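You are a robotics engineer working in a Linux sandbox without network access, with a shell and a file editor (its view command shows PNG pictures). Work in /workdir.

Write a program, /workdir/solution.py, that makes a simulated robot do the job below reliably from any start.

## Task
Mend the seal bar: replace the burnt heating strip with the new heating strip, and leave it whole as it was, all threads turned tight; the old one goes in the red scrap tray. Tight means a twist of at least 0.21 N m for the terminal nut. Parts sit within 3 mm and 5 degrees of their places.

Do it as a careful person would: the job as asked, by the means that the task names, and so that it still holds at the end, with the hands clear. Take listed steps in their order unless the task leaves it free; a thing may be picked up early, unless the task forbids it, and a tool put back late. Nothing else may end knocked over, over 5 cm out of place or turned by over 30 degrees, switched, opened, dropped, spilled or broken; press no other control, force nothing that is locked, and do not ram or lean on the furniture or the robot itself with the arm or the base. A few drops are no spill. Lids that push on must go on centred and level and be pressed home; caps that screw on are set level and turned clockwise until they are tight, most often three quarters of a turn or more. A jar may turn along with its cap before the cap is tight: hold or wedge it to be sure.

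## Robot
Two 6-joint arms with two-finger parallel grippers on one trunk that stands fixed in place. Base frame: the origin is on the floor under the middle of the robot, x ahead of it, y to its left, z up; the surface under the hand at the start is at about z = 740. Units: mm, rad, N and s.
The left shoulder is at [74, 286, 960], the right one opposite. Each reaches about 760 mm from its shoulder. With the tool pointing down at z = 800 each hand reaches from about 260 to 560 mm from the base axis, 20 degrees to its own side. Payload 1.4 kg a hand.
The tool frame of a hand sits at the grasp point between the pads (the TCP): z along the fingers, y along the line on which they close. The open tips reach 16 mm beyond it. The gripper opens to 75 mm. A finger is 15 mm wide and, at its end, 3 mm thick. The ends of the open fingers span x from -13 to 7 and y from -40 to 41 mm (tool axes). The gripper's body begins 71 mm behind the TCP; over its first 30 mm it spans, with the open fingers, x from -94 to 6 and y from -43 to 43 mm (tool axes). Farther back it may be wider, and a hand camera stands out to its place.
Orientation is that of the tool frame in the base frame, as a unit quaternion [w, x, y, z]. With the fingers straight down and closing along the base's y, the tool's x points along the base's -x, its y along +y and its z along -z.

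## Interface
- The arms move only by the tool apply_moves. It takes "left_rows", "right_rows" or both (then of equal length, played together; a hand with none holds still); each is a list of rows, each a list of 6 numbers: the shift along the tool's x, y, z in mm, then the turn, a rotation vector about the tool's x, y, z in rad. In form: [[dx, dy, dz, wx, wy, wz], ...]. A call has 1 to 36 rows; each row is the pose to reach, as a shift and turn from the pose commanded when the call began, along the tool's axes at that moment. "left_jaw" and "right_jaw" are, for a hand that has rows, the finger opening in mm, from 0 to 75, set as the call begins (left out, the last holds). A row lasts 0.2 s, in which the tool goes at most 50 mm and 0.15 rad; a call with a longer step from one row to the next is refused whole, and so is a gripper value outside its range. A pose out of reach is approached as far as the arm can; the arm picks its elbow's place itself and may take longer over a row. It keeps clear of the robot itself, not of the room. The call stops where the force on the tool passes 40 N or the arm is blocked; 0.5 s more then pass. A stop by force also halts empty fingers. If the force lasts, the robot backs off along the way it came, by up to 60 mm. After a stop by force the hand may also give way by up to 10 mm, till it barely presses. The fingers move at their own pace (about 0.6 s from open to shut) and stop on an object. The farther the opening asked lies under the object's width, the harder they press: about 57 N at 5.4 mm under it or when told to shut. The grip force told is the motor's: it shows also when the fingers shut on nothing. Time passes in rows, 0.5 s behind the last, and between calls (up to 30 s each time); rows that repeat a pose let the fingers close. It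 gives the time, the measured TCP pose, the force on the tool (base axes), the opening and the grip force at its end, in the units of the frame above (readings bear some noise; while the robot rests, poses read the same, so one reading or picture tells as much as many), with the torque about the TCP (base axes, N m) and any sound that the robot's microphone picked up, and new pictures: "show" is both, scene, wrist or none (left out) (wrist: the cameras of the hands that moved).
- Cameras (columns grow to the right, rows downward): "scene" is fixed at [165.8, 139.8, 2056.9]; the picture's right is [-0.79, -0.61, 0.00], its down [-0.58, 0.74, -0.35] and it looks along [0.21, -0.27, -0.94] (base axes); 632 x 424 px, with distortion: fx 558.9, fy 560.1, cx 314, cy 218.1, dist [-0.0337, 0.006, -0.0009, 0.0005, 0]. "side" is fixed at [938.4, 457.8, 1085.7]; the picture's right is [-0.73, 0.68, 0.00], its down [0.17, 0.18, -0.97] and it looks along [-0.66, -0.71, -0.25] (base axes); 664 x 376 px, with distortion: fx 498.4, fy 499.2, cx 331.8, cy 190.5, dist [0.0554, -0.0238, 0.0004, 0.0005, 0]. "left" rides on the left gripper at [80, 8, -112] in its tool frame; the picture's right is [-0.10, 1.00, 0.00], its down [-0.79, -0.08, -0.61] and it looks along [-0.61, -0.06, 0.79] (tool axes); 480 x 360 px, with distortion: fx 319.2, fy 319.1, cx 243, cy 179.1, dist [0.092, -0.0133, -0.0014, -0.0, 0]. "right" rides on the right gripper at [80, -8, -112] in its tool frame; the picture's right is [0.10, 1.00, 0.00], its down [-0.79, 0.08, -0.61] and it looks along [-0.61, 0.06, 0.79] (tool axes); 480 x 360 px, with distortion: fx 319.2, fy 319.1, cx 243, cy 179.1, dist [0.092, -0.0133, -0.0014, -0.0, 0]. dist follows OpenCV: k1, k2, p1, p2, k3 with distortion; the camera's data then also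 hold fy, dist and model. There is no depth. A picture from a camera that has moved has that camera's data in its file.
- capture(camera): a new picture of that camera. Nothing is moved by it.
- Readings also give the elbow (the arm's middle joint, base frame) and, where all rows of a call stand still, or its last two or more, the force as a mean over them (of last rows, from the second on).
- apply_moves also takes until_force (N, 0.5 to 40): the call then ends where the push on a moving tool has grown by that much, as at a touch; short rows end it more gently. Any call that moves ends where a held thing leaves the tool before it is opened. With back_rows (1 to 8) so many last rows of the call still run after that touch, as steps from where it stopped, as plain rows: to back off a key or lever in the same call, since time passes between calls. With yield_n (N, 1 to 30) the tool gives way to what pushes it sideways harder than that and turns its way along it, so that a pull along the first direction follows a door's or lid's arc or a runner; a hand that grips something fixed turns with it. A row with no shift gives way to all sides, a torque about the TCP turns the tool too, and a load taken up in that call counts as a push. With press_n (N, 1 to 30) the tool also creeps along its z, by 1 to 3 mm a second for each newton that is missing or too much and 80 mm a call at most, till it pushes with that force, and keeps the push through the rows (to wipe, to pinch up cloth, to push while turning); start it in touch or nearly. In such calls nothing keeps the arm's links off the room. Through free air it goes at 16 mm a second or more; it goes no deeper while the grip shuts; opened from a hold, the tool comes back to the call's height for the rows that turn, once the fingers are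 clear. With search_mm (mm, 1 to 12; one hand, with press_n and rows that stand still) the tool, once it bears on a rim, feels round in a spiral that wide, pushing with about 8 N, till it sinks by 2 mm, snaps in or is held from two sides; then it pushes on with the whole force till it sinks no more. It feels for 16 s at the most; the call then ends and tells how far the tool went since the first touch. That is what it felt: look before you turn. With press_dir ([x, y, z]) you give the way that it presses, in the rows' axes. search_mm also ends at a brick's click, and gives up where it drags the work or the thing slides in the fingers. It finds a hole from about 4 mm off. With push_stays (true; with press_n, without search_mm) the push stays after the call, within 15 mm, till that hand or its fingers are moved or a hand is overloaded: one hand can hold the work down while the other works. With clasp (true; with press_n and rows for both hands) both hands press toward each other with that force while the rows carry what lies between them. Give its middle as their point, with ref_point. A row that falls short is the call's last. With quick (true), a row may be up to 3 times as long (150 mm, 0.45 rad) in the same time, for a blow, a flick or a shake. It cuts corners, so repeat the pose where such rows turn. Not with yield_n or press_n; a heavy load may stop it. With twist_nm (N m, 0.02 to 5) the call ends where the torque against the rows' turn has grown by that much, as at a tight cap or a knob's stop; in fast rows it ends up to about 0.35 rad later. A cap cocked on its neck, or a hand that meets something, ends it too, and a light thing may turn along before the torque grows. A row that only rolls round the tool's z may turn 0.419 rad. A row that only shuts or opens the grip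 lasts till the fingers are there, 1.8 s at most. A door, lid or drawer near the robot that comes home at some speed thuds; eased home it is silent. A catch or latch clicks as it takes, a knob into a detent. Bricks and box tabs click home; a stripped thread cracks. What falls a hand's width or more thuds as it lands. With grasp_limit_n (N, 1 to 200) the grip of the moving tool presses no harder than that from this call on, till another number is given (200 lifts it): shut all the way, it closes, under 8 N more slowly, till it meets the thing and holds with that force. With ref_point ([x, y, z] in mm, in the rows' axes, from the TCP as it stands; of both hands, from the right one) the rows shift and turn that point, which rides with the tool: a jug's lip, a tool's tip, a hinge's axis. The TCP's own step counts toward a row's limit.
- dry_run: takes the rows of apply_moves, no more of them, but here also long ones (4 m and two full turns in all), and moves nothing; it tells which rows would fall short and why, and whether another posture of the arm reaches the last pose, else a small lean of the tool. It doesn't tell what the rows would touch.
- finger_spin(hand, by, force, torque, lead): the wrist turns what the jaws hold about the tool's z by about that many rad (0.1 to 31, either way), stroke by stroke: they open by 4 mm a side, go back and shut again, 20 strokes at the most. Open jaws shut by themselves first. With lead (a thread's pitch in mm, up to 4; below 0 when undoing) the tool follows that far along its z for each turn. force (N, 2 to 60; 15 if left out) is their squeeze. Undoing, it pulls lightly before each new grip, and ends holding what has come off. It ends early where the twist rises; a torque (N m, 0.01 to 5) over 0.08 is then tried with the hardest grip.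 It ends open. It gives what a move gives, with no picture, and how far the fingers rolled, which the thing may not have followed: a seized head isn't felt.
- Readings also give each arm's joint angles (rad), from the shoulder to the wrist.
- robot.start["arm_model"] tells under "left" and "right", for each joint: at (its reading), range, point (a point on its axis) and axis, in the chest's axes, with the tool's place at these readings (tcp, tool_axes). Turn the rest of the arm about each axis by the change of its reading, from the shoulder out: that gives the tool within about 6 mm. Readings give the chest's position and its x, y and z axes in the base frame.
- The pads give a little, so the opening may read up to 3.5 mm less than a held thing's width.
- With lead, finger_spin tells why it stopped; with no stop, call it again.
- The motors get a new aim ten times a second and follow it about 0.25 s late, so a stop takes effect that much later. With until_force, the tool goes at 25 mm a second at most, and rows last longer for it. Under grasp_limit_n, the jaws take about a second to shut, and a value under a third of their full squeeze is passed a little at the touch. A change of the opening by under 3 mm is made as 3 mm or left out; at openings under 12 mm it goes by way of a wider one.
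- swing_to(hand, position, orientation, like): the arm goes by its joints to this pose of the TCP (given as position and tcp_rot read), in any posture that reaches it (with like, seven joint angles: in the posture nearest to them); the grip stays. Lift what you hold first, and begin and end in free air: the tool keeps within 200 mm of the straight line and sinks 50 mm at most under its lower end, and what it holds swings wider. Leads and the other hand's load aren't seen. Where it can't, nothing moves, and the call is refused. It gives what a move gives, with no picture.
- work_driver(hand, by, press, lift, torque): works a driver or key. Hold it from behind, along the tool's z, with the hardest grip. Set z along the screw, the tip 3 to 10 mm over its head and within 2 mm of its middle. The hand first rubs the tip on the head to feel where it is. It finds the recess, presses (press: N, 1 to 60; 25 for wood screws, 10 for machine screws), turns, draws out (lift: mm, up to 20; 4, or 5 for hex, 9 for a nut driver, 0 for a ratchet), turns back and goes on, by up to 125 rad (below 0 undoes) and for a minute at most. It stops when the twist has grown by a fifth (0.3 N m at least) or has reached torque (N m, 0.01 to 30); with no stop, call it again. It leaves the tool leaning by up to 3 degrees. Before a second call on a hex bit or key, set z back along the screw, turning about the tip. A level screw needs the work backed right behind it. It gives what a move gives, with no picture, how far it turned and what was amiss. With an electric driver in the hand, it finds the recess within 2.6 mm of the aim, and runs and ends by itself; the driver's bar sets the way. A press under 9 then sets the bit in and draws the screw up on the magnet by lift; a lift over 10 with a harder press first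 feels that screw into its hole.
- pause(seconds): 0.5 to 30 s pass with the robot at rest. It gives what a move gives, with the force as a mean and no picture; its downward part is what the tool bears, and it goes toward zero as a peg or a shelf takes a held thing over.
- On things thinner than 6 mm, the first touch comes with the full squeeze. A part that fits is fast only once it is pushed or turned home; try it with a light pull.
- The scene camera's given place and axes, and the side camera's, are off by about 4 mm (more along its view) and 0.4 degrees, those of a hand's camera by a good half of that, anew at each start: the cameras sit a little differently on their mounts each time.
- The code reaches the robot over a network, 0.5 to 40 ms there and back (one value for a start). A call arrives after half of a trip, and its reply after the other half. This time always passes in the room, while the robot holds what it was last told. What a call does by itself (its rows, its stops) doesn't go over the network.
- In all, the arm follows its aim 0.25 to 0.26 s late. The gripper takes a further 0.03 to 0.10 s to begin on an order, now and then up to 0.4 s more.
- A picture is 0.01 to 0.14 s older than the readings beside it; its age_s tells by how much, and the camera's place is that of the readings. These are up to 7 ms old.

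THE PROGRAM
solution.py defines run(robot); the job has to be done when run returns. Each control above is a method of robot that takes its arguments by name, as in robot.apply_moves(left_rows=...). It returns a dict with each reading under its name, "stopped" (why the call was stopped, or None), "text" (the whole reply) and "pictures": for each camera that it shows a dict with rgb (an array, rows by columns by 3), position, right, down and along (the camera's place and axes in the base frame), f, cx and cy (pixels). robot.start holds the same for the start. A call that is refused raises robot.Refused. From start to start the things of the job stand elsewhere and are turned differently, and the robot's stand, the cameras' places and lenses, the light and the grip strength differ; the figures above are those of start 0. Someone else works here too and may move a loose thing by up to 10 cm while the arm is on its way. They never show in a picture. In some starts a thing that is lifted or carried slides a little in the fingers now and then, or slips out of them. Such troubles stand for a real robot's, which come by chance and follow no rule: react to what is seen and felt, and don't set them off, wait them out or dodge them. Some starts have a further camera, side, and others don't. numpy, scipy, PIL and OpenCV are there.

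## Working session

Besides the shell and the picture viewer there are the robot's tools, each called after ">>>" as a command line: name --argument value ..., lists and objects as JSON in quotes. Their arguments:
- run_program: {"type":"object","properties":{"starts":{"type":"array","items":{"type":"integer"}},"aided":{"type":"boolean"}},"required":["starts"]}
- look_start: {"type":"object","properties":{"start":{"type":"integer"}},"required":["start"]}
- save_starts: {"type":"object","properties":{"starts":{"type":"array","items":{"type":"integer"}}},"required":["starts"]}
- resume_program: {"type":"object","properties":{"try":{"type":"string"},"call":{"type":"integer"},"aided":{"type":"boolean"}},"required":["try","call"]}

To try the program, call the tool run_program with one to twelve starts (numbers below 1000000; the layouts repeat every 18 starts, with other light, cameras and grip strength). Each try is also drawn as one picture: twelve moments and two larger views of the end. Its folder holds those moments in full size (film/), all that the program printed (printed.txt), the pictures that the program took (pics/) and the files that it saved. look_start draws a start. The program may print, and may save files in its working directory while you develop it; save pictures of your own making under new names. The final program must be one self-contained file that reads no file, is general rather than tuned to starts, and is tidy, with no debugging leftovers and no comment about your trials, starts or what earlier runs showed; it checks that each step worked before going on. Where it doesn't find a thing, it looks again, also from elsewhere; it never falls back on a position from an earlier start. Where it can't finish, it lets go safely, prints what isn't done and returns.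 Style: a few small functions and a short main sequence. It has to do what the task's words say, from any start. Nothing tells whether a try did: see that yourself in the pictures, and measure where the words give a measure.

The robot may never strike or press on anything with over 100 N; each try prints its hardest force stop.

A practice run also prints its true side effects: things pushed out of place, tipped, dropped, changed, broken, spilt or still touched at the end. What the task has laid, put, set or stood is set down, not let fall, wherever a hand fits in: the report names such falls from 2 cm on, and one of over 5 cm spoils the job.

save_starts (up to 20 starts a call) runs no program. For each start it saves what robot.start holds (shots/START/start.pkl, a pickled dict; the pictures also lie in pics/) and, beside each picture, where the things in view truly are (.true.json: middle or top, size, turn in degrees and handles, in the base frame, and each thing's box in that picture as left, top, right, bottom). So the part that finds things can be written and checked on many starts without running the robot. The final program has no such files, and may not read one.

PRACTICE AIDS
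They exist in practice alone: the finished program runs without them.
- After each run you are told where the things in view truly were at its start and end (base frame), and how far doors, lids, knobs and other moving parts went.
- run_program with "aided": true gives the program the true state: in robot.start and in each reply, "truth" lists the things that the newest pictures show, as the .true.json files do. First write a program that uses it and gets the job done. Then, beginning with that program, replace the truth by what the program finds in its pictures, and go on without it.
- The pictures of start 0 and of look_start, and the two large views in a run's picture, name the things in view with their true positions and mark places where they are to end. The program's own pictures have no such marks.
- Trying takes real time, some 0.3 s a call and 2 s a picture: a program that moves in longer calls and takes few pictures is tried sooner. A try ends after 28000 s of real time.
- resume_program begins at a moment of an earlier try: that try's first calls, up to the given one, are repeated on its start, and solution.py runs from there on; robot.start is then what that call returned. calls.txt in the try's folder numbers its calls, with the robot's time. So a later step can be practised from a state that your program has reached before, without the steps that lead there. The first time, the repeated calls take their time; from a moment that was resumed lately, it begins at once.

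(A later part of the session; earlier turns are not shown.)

>>> run_program --starts '[56,58,61,62,63,65,66,67,68,69,70,71]' --aided true

```text
start 56: the program ran to its end; ended at 1237 s after 541 calls; force stops 0; side effects: none; picture: runs/033_start56/film.png
truly, at the start (base frame, mm): new heating strip middle [434.0, -194.0, 756.0], turned -136.0 degrees; non-stick cover middle [368.0, -135.0, 775.0], turned -135.0 degrees; end clamp middle [475.0, -29.0, 787.0], turned -135.0 degrees; end clamp middle [262.0, -242.0, 787.0], turned 45.0 degrees; terminal nut middle [480.0, -23.0, 802.0], turned -135.0 degrees; terminal nut middle [257.0, -247.0, 802.0], turned -135.0 degrees; burnt heating strip middle [368.0, -135.0, 778.0], turned -135.0 degrees; scrap top [300.0, -38.0, 744.0], turned -140.0 degrees; red scrap tray middle [300.0, -38.0, 752.0], turned -140.0 degrees; seal bar middle [368.0, -135.0, 775.0], turned -135.0 degrees; strip rest middle [452.0, -212.0, 747.0], turned -136.0 degrees; leaflet middle [638.0, -306.0, 873.0], turned -145.0 degrees; figure eight type block middle [57.0, -479.0, 761.0], turned -135.0 degrees
truly, at the end (base frame, mm): new heating strip middle [368.0, -135.0, 778.0], turned -135.0 degrees; non-stick cover middle [367.0, -136.0, 775.0], turned -135.0 degrees; end clamp middle [475.0, -29.0, 787.0], turned -137.0 degrees; end clamp middle [261.0, -242.0, 787.0], turned 46.0 degrees; terminal nut middle [480.0, -24.0, 802.0], turned 136.0 degrees; terminal nut middle [256.0, -247.0, 802.0], turned 147.0 degrees; burnt heating strip middle [301.0, -35.0, 746.0], turned -139.0 degrees; scrap top [296.0, -34.0, 744.0], turned -139.0 degrees; figure eight type block middle [57.0, -479.0, 761.0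], turned -135.0 degrees; figure seven type block middle [104.0, -525.0, 761.0], turned -135.0 degrees; figure two type block middle [22.0, -514.0, 761.0], turned -135.0 degrees; figure four type block middle [68.0, -561.0, 761.0], turned -135.0 degrees; type tray middle [16.0, -473.0, 746.0], turned -135.0 degrees; type holder middle [-169.0, -658.0, 761.0], turned -135.0 degrees; clamp frame middle [-67.0, -761.0, 750.0], turned -135.0 degrees; red scrap tray middle [296.0, -34.0, 752.0], turned -139.0 degrees
the clamp has turned under the nut
the clamp has turned under the nut

start 58: the program ran to its end; ended at 1202 s after 520 calls; force stops 0; side effects: none; picture: runs/033_start58/film.png
truly, at the start (base frame, mm): new heating strip middle [443.0, -176.0, 756.0], turned -134.0 degrees; non-stick cover middle [368.0, -135.0, 775.0], turned -135.0 degrees; end clamp middle [475.0, -29.0, 787.0], turned -135.0 degrees; end clamp middle [262.0, -242.0, 787.0], turned 45.0 degrees; terminal nut middle [480.0, -23.0, 802.0], turned -135.0 degrees; terminal nut middle [257.0, -247.0, 802.0], turned -135.0 degrees; scrap top [215.0, -108.0, 744.0], turned -142.0 degrees; seal bar middle [368.0, -135.0, 775.0], turned -135.0 degrees; strip rest middle [461.0, -194.0, 747.0], turned -134.0 degrees; red scrap tray middle [215.0, -108.0, 752.0], turned -142.0 degrees; leaflet middle [606.0, -345.0, 873.0], turned -132.0 degrees; figure eight type block middle [57.0, -479.0, 761.0], turned -135.0 degrees; type tray middle [16.0, -473.0, 746.0], turned -135.0 degrees
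truly, at the end (base frame, mm): new heating strip middle [368.0, -136.0, 778.0], turned -135.0 degrees; non-stick cover middle [369.0, -134.0, 775.0], turned -135.0 degrees; end clamp middle [475.0, -29.0, 787.0], turned -134.0 degrees; end clamp middle [261.0, -242.0, 787.0], turned 45.0 degrees; terminal nut middle [480.0, -24.0, 802.0], turned 174.0 degrees; terminal nut middle [257.0, -248.0, 802.0], turned -180.0 degrees; burnt heating strip middle [220.0, -107.0, 746.0], turned -143.0 degrees; scrap top [215.0, -108.0, 744.0], turned -142.0 degrees; figure eight type block middle [57.0, -479.0, 761.0], turned -135.0 degrees; figure seven type block middle [104.0, -525.0, 761.0], turned -135.0 degrees; figure two type block middle [22.0, -514.0, 761.0], turned -135.0 degrees; figure four type block middle [68.0, -561.0, 761.0], turned -135.0 degrees; type tray middle [16.0, -473.0, 746.0], turned -135.0 degrees; frame nut middle [-155.0, -460.0, 748.0], turned 45.0 degrees; type holder middle [-169.0, -658.0, 761.0], turned -135.0 degrees; clamp frame middle [-67.0, -761.0, 750.0], turned -135.0 degrees
the clamp has turned under the nut
the end clamp is not seen at its place
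the nut has not come tight

start 61: the program ran to its end; ended at 1167 s after 492 calls; force stops 0; side effects: none; picture: runs/033_start61/film.png
truly, at the start (base frame, mm): new heating strip middle [416.0, -196.0, 756.0], turned -134.0 degrees; non-stick cover middle [368.0, -135.0, 775.0], turned -135.0 degrees; end clamp middle [475.0, -29.0, 787.0], turned -135.0 degrees; end clamp middle [262.0, -242.0, 787.0], turned 45.0 degrees; terminal nut middle [480.0, -23.0, 802.0], turned -135.0 degrees; terminal nut middle [257.0, -247.0, 802.0], turned -135.0 degrees; burnt heating strip middle [368.0, -135.0, 778.0], turned -135.0 degrees; scrap top [362.0, 19.0, 744.0], turned -142.0 degrees; red scrap tray middle [362.0, 19.0, 752.0], turned -142.0 degrees; seal bar middle [368.0, -135.0, 775.0], turned -135.0 degrees; strip rest middle [434.0, -214.0, 747.0], turned -134.0 degrees; leaflet middle [622.0, -306.0, 873.0], turned -130.0 degrees; figure eight type block middle [57.0, -479.0, 761.0], turned -135.0 degrees; figure seven type block middle [104.0, -525.0, 761.0], turned -135.0 degrees; type tray middle [16.0, -473.0, 746.0], turned -135.0 degrees; figure two type block middle [22.0, -514.0, 761.0], turned -135.0 degrees
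truly, at the end (base frame, mm): new heating strip middle [369.0, -135.0, 778.0], turned -135.0 degrees; non-stick cover middle [369.0, -135.0, 775.0], turned -135.0 degrees; end clamp middle [475.0, -28.0, 787.0], turned -136.0 degrees; end clamp middle [262.0, -242.0, 787.0], turned 45.0 degrees; terminal nut middle [481.0, -23.0, 802.0], turned -176.0 degrees; terminal nut middle [257.0, -247.0, 802.0], turned 157.0 degrees; burnt heating strip middle [364.0, 18.0, 746.0], turned -142.0 degrees; scrap top [361.0, 19.0, 744.0], turned -142.0 degrees; figure eight type block middle [57.0, -479.0, 761.0], turned -135.0 degrees; figure seven type block middle [104.0, -525.0, 761.0], turned -135.0 degrees; figure two type block middle [22.0, -514.0, 761.0], turned -135.0 degrees; figure four type block middle [68.0, -561.0, 761.0], turned -135.0 degrees; type tray middle [16.0, -473.0, 746.0], turned -135.0 degrees; type holder middle [-169.0, -658.0, 761.0], turned -135.0 degrees; clamp frame middle [-67.0, -761.0, 750.0], turned -135.0 degrees; red scrap tray middle [361.0, 19.0, 752.0], turned -142.0 degrees
the end clamp does not go on

start 62: the program ran to its end; ended at 25 s after 9 calls; force stops 0; side effects: none; picture: runs/033_start62/film.png
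truly, at the start (base frame, mm): new heating strip middle [470.0, -163.0, 756.0], turned -134.0 degrees; non-stick cover middle [439.0, -64.0, 775.0], turned -135.0 degrees; end clamp middle [546.0, 42.0, 787.0], turned -135.0 degrees; end clamp middle [333.0, -171.0, 787.0], turned 45.0 degrees; terminal nut middle [551.0, 47.0, 802.0], turned -135.0 degrees; terminal nut middle [327.0, -176.0, 802.0], turned -135.0 degrees; scrap top [409.0, 74.0, 744.0], turned -138.0 degrees; red scrap tray middle [409.0, 74.0, 752.0], turned -138.0 degrees; seal bar middle [439.0, -64.0, 775.0], turned -135.0 degrees; strip rest middle [488.0, -181.0, 747.0], turned -134.0 degrees; figure six type block middle [81.0, -361.0, 761.0], turned -135.0 degrees; leaflet middle [662.0, -247.0, 873.0], turned -134.0 degrees; figure eight type block middle [128.0, -408.0, 761.0], turned -135.0 degrees; figure seven type block middle [175.0, -455.0, 761.0], turned -135.0 degrees; type tray middle [87.0, -402.0, 746.0], turned -135.0 degrees; figure two type block middle [93.0, -443.0, 761.0], turned -135.0 degrees
truly, at the end (base frame, mm): new heating strip middle [470.0, -163.0, 756.0], turned -134.0 degrees; non-stick cover middle [439.0, -64.0, 775.0], turned -135.0 degrees; end clamp middle [546.0, 42.0, 787.0], turned -135.0 degrees; end clamp middle [333.0, -171.0, 787.0], turned 45.0 degrees; terminal nut middle [551.0, 47.0, 802.0], turned -135.0 degrees; terminal nut middle [327.0, -176.0, 802.0], turned -135.0 degrees; scrap top [409.0, 74.0, 744.0], turned -138.0 degrees; figure two type block middle [93.0, -443.0, 761.0], turned -135.0 degrees; figure four type block middle [139.0, -490.0, 761.0], turned -135.0 degrees; figure eight type block middle [128.0, -408.0,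 761.0], turned -135.0 degrees; figure seven type block middle [175.0, -455.0, 761.0], turned -135.0 degrees; type tray middle [87.0, -402.0, 746.0], turned -135.0 degrees; figure six type block middle [81.0, -361.0, 761.0], turned -135.0 degrees; type holder middle [-98.0, -588.0, 761.0], turned -135.0 degrees; clamp frame middle [4.0, -690.0, 750.0], turned -135.0 degrees; red scrap tray middle [409.0, 74.0, 752.0], turned -138.0 degrees
the left arm cannot reach its goal
the left arm cannot reach its goal
the left arm cannot reach its goal
the left arm cannot reach its goal
the left arm cannot reach its goal
the left arm cannot reach its goal
FAILED Mishap('giving up after 6 attempts')

start 63: the program ran to its end; ended at 1174 s after 504 calls; force stops 0; side effects: none; picture: runs/033_start63/film.png
truly, at the start (base frame, mm): new heating strip middle [503.0, -249.0, 756.0], turned -136.0 degrees; non-stick cover middle [368.0, -206.0, 775.0], turned -135.0 degrees; end clamp middle [475.0, -99.0, 787.0], turned -135.0 degrees; end clamp middle [262.0, -312.0, 787.0], turned 45.0 degrees; terminal nut middle [480.0, -94.0, 802.0], turned -135.0 degrees; terminal nut middle [257.0, -317.0, 802.0], turned -135.0 degrees; scrap top [343.0, -47.0, 744.0], turned -142.0 degrees; seal bar middle [368.0, -206.0, 775.0], turned -135.0 degrees; red scrap tray middle [343.0, -47.0, 752.0], turned -142.0 degrees; strip rest middle [520.0, -267.0, 747.0], turned -136.0 degrees; leaflet middle [673.0, -358.0, 873.0], turned -136.0 degrees
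truly, at the end (base frame, mm): new heating strip middle [369.0, -206.0, 778.0], turned -135.0 degrees; non-stick cover middle [369.0, -205.0, 775.0], turned -135.0 degrees; end clamp middle [476.0, -99.0, 787.0], turned -136.0 degrees; end clamp middle [262.0, -312.0, 787.0], turned 44.0 degrees; terminal nut middle [480.0, -94.0, 802.0], turned 146.0 degrees; terminal nut middle [257.0, -317.0, 802.0], turned 130.0 degrees; burnt heating strip middle [343.0, -49.0, 746.0], turned -143.0 degrees; scrap top [343.0, -47.0, 744.0], turned -142.0 degrees; figure eight type block middle [57.0, -549.0, 761.0], turned -135.0 degrees; figure six type block middle [11.0, -503.0, 761.0], turned -135.0 degrees; figure seven type block middle [104.0, -596.0, 761.0], turned -135.0 degrees; figure two type block middle [22.0, -585.0, 761.0], turned -135.0 degrees; slash type block middle [-25.0, -538.0, 761.0], turned -135.0 degrees; type tray middle [16.0, -544.0, 746.0], turned -135.0 degrees; figure four type block middle [69.0, -631.0, 761.0], turned -135.0 degrees; slash type block middle [-71.0, -491.0, 761.0], turned -135.0 degrees
the cover does not go down
the cover does not go down

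start 65: the program ran to its end; ended at 26 s after 9 calls; force stops 0; side effects: none; picture: runs/033_start65/film.png
truly, at the start (base frame, mm): new heating strip middle [492.0, -128.0, 756.0], turned -137.0 degrees; non-stick cover middle [439.0, -64.0, 775.0], turned -135.0 degrees; end clamp middle [546.0, 42.0, 787.0], turned -135.0 degrees; end clamp middle [333.0, -171.0, 787.0], turned 45.0 degrees; terminal nut middle [551.0, 47.0, 802.0], turned -135.0 degrees; terminal nut middle [327.0, -176.0, 802.0], turned -135.0 degrees; burnt heating strip middle [439.0, -64.0, 778.0], turned -135.0 degrees; scrap top [276.0, -32.0, 744.0], turned -132.0 degrees; red scrap tray middle [276.0, -32.0, 752.0], turned -132.0 degrees; seal bar middle [439.0, -64.0, 775.0], turned -135.0 degrees; strip rest middle [509.0, -146.0, 747.0], turned -137.0 degrees; leaflet middle [626.0, -280.0, 873.0], turned -133.0 degrees; figure seven type block middle [175.0, -455.0, 761.0], turned -135.0 degrees; type tray middle [87.0, -402.0, 746.0], turned -135.0 degrees; figure four type block middle [139.0, -490.0, 761.0], turned -135.0 degrees
truly, at the end (base frame, mm): new heating strip middle [492.0, -128.0, 756.0], turned -137.0 degrees; non-stick cover middle [439.0, -64.0, 775.0], turned -135.0 degrees; end clamp middle [546.0, 42.0, 787.0], turned -135.0 degrees; end clamp middle [333.0, -171.0, 787.0], turned 45.0 degrees; terminal nut middle [551.0, 47.0, 802.0], turned -135.0 degrees; terminal nut middle [327.0, -176.0, 802.0], turned -135.0 degrees; burnt heating strip middle [439.0, -64.0, 778.0], turned -135.0 degrees; scrap top [276.0, -32.0, 744.0], turned -132.0 degrees; figure four type block middle [139.0, -490.0, 761.0], turned -135.0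 degrees; figure seven type block middle [175.0, -455.0, 761.0], turned -135.0 degrees; type tray middle [87.0, -402.0, 746.0], turned -135.0 degrees; type holder middle [-98.0, -588.0, 761.0], turned -135.0 degrees; clamp frame middle [4.0, -690.0, 750.0], turned -135.0 degrees; red scrap tray middle [276.0, -32.0, 752.0], turned -132.0 degrees; leaflet middle [145.0, -831.0, 873.0], turned -135.0 degrees; seal bar middle [439.0, -64.0, 775.0], turned -135.0 degrees
the left arm cannot reach its goal
the left arm cannot reach its goal
the left arm cannot reach its goal
the left arm cannot reach its goal
the left arm cannot reach its goal
the left arm cannot reach its goal
FAILED Mishap('giving up after 6 attempts')

start 66: the program ran to its end; ended at 1338 s after 357 calls; force stops 0; side effects: none; picture: runs/033_start66/film.png
truly, at the start (base frame, mm): new heating strip middle [603.0, 47.0, 756.0], turned -78.0 degrees; non-stick cover middle [506.0, -35.0, 775.0], turned -90.0 degrees; end clamp middle [506.0, 115.0, 787.0], turned -90.0 degrees; end clamp middle [506.0, -185.0, 787.0], turned 90.0 degrees; terminal nut middle [506.0, 123.0, 802.0], turned -90.0 degrees; terminal nut middle [506.0, -193.0, 802.0], turned -90.0 degrees; scrap top [370.0, -81.0, 744.0], turned -90.0 degrees; dash type block middle [397.0, -498.0, 761.0], turned -90.0 degrees; slash type block middle [397.0, -548.0, 761.0], turned -90.0 degrees; figure six type block middle [463.0, -498.0, 761.0], turned -90.0 degrees; slash type block middle [463.0, -548.0, 761.0], turned -90.0 degrees; frame nut middle [366.0, -635.0, 748.0], turned 90.0 degrees; type tray middle [496.0, -523.0, 746.0], turned -90.0 degrees; figure eight type block middle [529.0,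 -498.0, 761.0], turned -90.0 degrees; figure two type block middle [529.0, -548.0, 761.0], turned -90.0 degrees; figure seven type block middle [595.0, -498.0, 761.0], turned -90.0 degrees
truly, at the end (base frame, mm): new heating strip middle [603.0, 47.0, 756.0], turned -78.0 degrees; non-stick cover middle [507.0, -38.0, 775.0], turned -90.0 degrees; end clamp middle [513.0, 124.0, 787.0], turned 8.0 degrees; end clamp middle [507.0, -187.0, 787.0], turned 90.0 degrees; terminal nut middle [506.0, 123.0, 808.0], turned 32.0 degrees; terminal nut middle [512.0, -283.0, 748.0], turned -135.0 degrees; burnt heating strip middle [506.0, -35.0, 778.0], turned -90.0 degrees; scrap top [370.0, -81.0, 744.0], turned -90.0 degrees; strip rest middle [628.0, 52.0, 747.0], turned -78.0 degrees; seal bar middle [506.0, -35.0, 775.0], turned -90.0 degrees; red scrap tray middle [370.0, -81.0, 752.0], turned -90.0 degrees; leaflet middle [841.0, -29.0, 873.0], turned -92.0 degrees; dash type block middle [397.0, -498.0, 761.0], turned -90.0 degrees; slash type block middle [397.0, -548.0, 761.0], turned -90.0 degrees; frame nut middle [366.0, -635.0, 748.0], turned 90.0 degrees; figure six type block middle [463.0, -498.0, 761.0], turned -90.0 degrees
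the end clamp is not seen at its place
the end clamp is not seen at its place
the end clamp is not seen at its place
the end clamp is not seen at its place
the end clamp is not seen at its place
the end clamp is not seen at its place
FAILED Mishap('giving up after 6 attempts')

start 67: the program ran to its end; ended at 27 s after 9 calls; force stops 0; side effects: none; picture: runs/033_start67/film.png
truly, at the start (base frame, mm): new heating strip middle [494.0, -194.0, 756.0], turned -137.0 degrees; non-stick cover middle [439.0, -135.0, 775.0], turned -135.0 degrees; end clamp middle [546.0, -29.0, 787.0], turned -135.0 degrees; end clamp middle [333.0, -242.0, 787.0], turned 45.0 degrees; terminal nut middle [551.0, -23.0, 802.0], turned -135.0 degrees; terminal nut middle [327.0, -247.0, 802.0], turned -135.0 degrees; scrap top [316.0, -110.0, 744.0], turned -131.0 degrees; red scrap tray middle [316.0, -110.0, 752.0], turned -131.0 degrees; seal bar middle [439.0, -135.0, 775.0], turned -135.0 degrees; strip rest middle [511.0, -213.0, 747.0], turned -137.0 degrees; leaflet middle [601.0, -418.0, 873.0], turned -125.0 degrees; figure eight type block middle [128.0, -479.0, 761.0], turned -135.0 degrees; figure seven type block middle [175.0, -525.0, 761.0], turned -135.0 degrees; type tray middle [87.0, -473.0, 746.0], turned -135.0 degrees; slash type block middle [46.0, -467.0, 761.0], turned -135.0 degrees; figure two type block middle [93.0, -514.0, 761.0], turned -135.0 degrees
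truly, at the end (base frame, mm): new heating strip middle [494.0, -194.0, 756.0], turned -137.0 degrees; non-stick cover middle [439.0, -135.0, 775.0], turned -135.0 degrees; end clamp middle [546.0, -29.0, 787.0], turned -135.0 degrees; end clamp middle [333.0, -242.0, 787.0], turned 45.0 degrees; terminal nut middle [551.0, -23.0, 802.0], turned -135.0 degrees; terminal nut middle [327.0, -247.0, 802.0], turned -135.0 degrees; scrap top [316.0, -110.0, 744.0], turned -131.0 degrees; red scrap tray middle [316.0, -110.0, 752.0], turned -131.0 degrees; seal bar middle [439.0, -135.0, 775.0], turned -135.0 degrees; figure eight type block middle [128.0, -479.0, 761.0], turned -135.0 degrees; strip rest middle [511.0, -213.0, 747.0], turned -137.0 degrees; type tray middle [87.0, -473.0, 746.0], turned -135.0 degrees; slash type block middle [46.0, -467.0, 761.0], turned -135.0 degrees; figure seven type block middle [175.0, -525.0, 761.0], turned -135.0 degrees; figure two type block middle [93.0, -514.0, 761.0], turned -135.0 degrees; figure four type block middle [139.0, -561.0, 761.0], turned -135.0 degrees
the right arm cannot reach its goal
the right arm cannot reach its goal
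the right arm cannot reach its goal
the right arm cannot reach its goal
the right arm cannot reach its goal
the right arm cannot reach its goal
FAILED Mishap('giving up after 6 attempts')

start 68: the program ran to its end; ended at 898 s after 472 calls; force stops 0; side effects: none; picture: runs/033_start68/film.png
truly, at the start (base frame, mm): new heating strip middle [541.0, -97.0, 756.0], turned -142.0 degrees; non-stick cover middle [439.0, -64.0, 775.0], turned -135.0 degrees; end clamp middle [546.0, 42.0, 787.0], turned -135.0 degrees; end clamp middle [333.0, -171.0, 787.0], turned 45.0 degrees; terminal nut middle [551.0, 47.0, 802.0], turned -135.0 degrees; terminal nut middle [327.0, -176.0, 802.0], turned -135.0 degrees; scrap top [326.0, -19.0, 744.0], turned -140.0 degrees; red scrap tray middle [326.0, -19.0, 752.0], turned -140.0 degrees; seal bar middle [439.0, -64.0, 775.0], turned -135.0 degrees; strip rest middle [557.0, -117.0, 747.0], turned -142.0 degrees; type tray middle [87.0, -402.0, 746.0], turned -135.0 degrees; figure seven type block middle [175.0, -455.0, 761.0], turned -135.0 degrees
truly, at the end (base frame, mm): new heating strip middle [438.0, -64.0, 778.0], turned -135.0 degrees; non-stick cover middle [439.0, -63.0, 775.0], turned -135.0 degrees; end clamp middle [545.0, 43.0, 787.0], turned -141.0 degrees; end clamp middle [332.0, -170.0, 787.0], turned 47.0 degrees; terminal nut middle [631.0, 77.0, 748.0], turned 177.0 degrees; terminal nut middle [387.0, -244.0, 748.0], turned 150.0 degrees; burnt heating strip middle [332.0, -23.0, 746.0], turned -140.0 degrees; scrap top [329.0, -24.0, 744.0], turned -140.0 degrees; strip rest middle [557.0, -117.0, 747.0], turned -142.0 degrees; figure two type block middle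 [93.0, -443.0, 761.0], turned -135.0 degrees; figure four type block middle [139.0, -490.0, 761.0], turned -135.0 degrees; seal bar middle [439.0, -64.0, 775.0], turned -135.0 degrees; figure seven type block middle [175.0, -455.0, 761.0], turned -135.0 degrees; type tray middle [87.0, -402.0, 746.0], turned -135.0 degrees; type holder middle [-98.0, -588.0, 761.0], turned -135.0 degrees; red scrap tray middle [329.0, -24.0, 752.0], turned -140.0 degrees
the bar is not seen clearly
the bar is not seen clearly
the bar is not seen clearly
the terminal nut is not seen at its place
the terminal nut does not go on
the left arm cannot reach its goal
the left arm cannot reach its goal
the left arm cannot reach its goal
the left arm cannot reach its goal
FAILED Mishap('giving up after 6 attempts')

start 69: the program ran to its end; ended at 1219 s after 555 calls; force stops 0; side effects: none; picture: runs/033_start69/film.png
truly, at the start (base frame, mm): new heating strip middle [596.0, -240.0, 756.0], turned -127.0 degrees; non-stick cover middle [474.0, -171.0, 775.0], turned -135.0 degrees; end clamp middle [581.0, -64.0, 787.0], turned -135.0 degrees; end clamp middle [368.0, -277.0, 787.0], turned 45.0 degrees; terminal nut middle [586.0, -59.0, 802.0], turned -135.0 degrees; terminal nut middle [363.0, -282.0, 802.0], turned -135.0 degrees; scrap top [456.0, -1.0, 744.0], turned -130.0 degrees; seal bar middle [474.0, -171.0, 775.0], turned -135.0 degrees; red scrap tray middle [456.0, -1.0, 752.0], turned -130.0 degrees; strip rest middle [616.0, -255.0, 747.0], turned -127.0 degrees; figure six type block middle [117.0, -467.0, 761.0], turned -135.0 degrees; figure eight type block middle [163.0, -514.0, 761.0], turned -135.0 degrees; figure seven type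 block middle [210.0, -561.0, 761.0], turned -135.0 degrees; type tray middle [122.0, -508.0, 746.0], turned -135.0 degrees
truly, at the end (base frame, mm): new heating strip middle [474.0, -169.0, 778.0], turned -135.0 degrees; non-stick cover middle [473.0, -170.0, 775.0], turned -135.0 degrees; end clamp middle [581.0, -63.0, 787.0], turned -137.0 degrees; end clamp middle [367.0, -276.0, 787.0], turned 47.0 degrees; terminal nut middle [586.0, -58.0, 802.0], turned 36.0 degrees; terminal nut middle [363.0, -281.0, 802.0], turned 43.0 degrees; burnt heating strip middle [453.0, 1.0, 746.0], turned -130.0 degrees; scrap top [452.0, 3.0, 744.0], turned -130.0 degrees; slash type block middle [81.0, -503.0, 761.0], turned -135.0 degrees; figure six type block middle [117.0, -467.0, 761.0], turned -135.0 degrees; figure two type block middle [128.0, -549.0, 761.0], turned -135.0 degrees; figure eight type block middle [163.0, -514.0, 761.0], turned -135.0 degrees; type tray middle [122.0, -508.0, 746.0], turned -135.0 degrees; figure four type block middle [175.0, -596.0, 761.0], turned -135.0 degrees; figure seven type block middle [210.0, -561.0, 761.0], turned -135.0 degrees; frame nut middle [-49.0, -496.0, 748.0], turned 45.0 degrees
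the terminal nut is not seen at its place
the cover is not seen at its place
the bar is not seen clearly
the bar is not seen clearly
the bar is not seen clearly

start 70: the program ran to its end; ended at 485 s after 181 calls; force stops 0; side effects: sb bar is still touched; sb clamp is still touched; picture: runs/033_start70/film.png
truly, at the start (base frame, mm): new heating strip middle [479.0, -227.0, 756.0], turned -141.0 degrees; non-stick cover middle [368.0, -206.0, 775.0], turned -135.0 degrees; end clamp middle [475.0, -99.0, 787.0], turned -135.0 degrees; end clamp middle [262.0, -312.0, 787.0], turned 45.0 degrees; terminal nut middle [480.0, -94.0, 802.0], turned -135.0 degrees; terminal nut middle [257.0, -318.0, 802.0], turned -135.0 degrees; scrap top [359.0, -60.0, 744.0], turned -137.0 degrees; seal bar middle [368.0, -206.0, 775.0], turned -135.0 degrees; leaflet middle [519.0, -480.0, 873.0], turned -136.0 degrees; strip rest middle [495.0, -247.0, 747.0], turned -141.0 degrees; red scrap tray middle [359.0, -60.0, 752.0], turned -137.0 degrees; figure seven type block middle [104.0, -596.0, 761.0], turned -135.0 degrees; figure eight type block middle [57.0, -549.0, 761.0], turned -135.0 degrees; figure six type block middle [10.0, -503.0, 761.0], turned -135.0 degrees
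truly, at the end (base frame, mm): new heating strip middle [479.0, -227.0, 756.0], turned -141.0 degrees; non-stick cover middle [366.0, -206.0, 775.0], turned -135.0 degrees; end clamp middle [474.0, -97.0, 787.0], turned -139.0 degrees; end clamp middle [261.0, -311.0, 787.0], turned 45.0 degrees; terminal nut middle [539.0, -37.0, 748.0], turned 42.0 degrees; terminal nut middle [306.0, -391.0, 748.0], turned 151.0 degrees; scrap top [359.0, -60.0, 744.0], turned -137.0 degrees; red scrap tray middle [359.0, -60.0, 752.0], turned -137.0 degrees; seal bar middle [368.0, -205.0, 775.0], turned -135.0 degrees; strip rest middle [495.0, -247.0, 747.0], turned -141.0 degrees; leaflet middle [519.0, -480.0, 873.0], turned -136.0 degrees
the fingers missed the end clamp
the fingers missed the end clamp
the fingers missed the end clamp
the fingers missed the end clamp
the fingers missed the end clamp
the fingers missed the end clamp
FAILED Mishap('giving up after 6 attempts')

start 71: the program ran to its end; ended at 1596 s after 663 calls; force stops 0; side effects: none; picture: runs/033_start71/film.png
truly, at the start (base frame, mm): new heating strip middle [405.0, -215.0, 756.0], turned -137.0 degrees; non-stick cover middle [368.0, -135.0, 775.0], turned -135.0 degrees; end clamp middle [475.0, -29.0, 787.0], turned -135.0 degrees; end clamp middle [262.0, -242.0, 787.0], turned 45.0 degrees; terminal nut middle [480.0, -23.0, 802.0], turned -135.0 degrees; terminal nut middle [257.0, -247.0, 802.0], turned -135.0 degrees; scrap top [309.0, -32.0, 744.0], turned -131.0 degrees; red scrap tray middle [309.0, -32.0, 752.0], turned -131.0 degrees; seal bar middle [368.0, -135.0, 775.0], turned -135.0 degrees; strip rest middle [422.0, -233.0, 747.0], turned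 -137.0 degrees; leaflet middle [639.0, -287.0, 873.0], turned -133.0 degrees
truly, at the end (base frame, mm): new heating strip middle [369.0, -135.0, 778.0], turned -135.0 degrees; non-stick cover middle [368.0, -136.0, 775.0], turned -135.0 degrees; end clamp middle [476.0, -28.0, 787.0], turned -135.0 degrees; end clamp middle [262.0, -242.0, 787.0], turned 45.0 degrees; terminal nut middle [481.0, -23.0, 802.0], turned 140.0 degrees; terminal nut middle [257.0, -246.0, 802.0], turned 163.0 degrees; burnt heating strip middle [306.0, -32.0, 746.0], turned -131.0 degrees; scrap top [306.0, -30.0, 744.0], turned -131.0 degrees; figure seven type block middle [104.0, -525.0, 761.0], turned -135.0 degrees; figure eight type block middle [57.0, -479.0, 761.0], turned -135.0 degrees; figure four type block middle [68.0, -561.0, 761.0], turned -135.0 degrees; figure two type block middle [22.0, -514.0, 761.0], turned -135.0 degrees; type tray middle [16.0, -473.0, 746.0], turned -135.0 degrees; type holder middle [-169.0, -658.0, 761.0], turned -135.0 degrees; clamp frame middle [-67.0, -761.0, 750.0], turned -135.0 degrees; red scrap tray middle [306.0, -30.0, 752.0], turned -131.0 degrees
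the end clamp is not seen at its place
the end clamp is not seen at its place
the cover does not go down
the far end of the cover is not down
the cover does not go down
the clamp has turned under the nut
```

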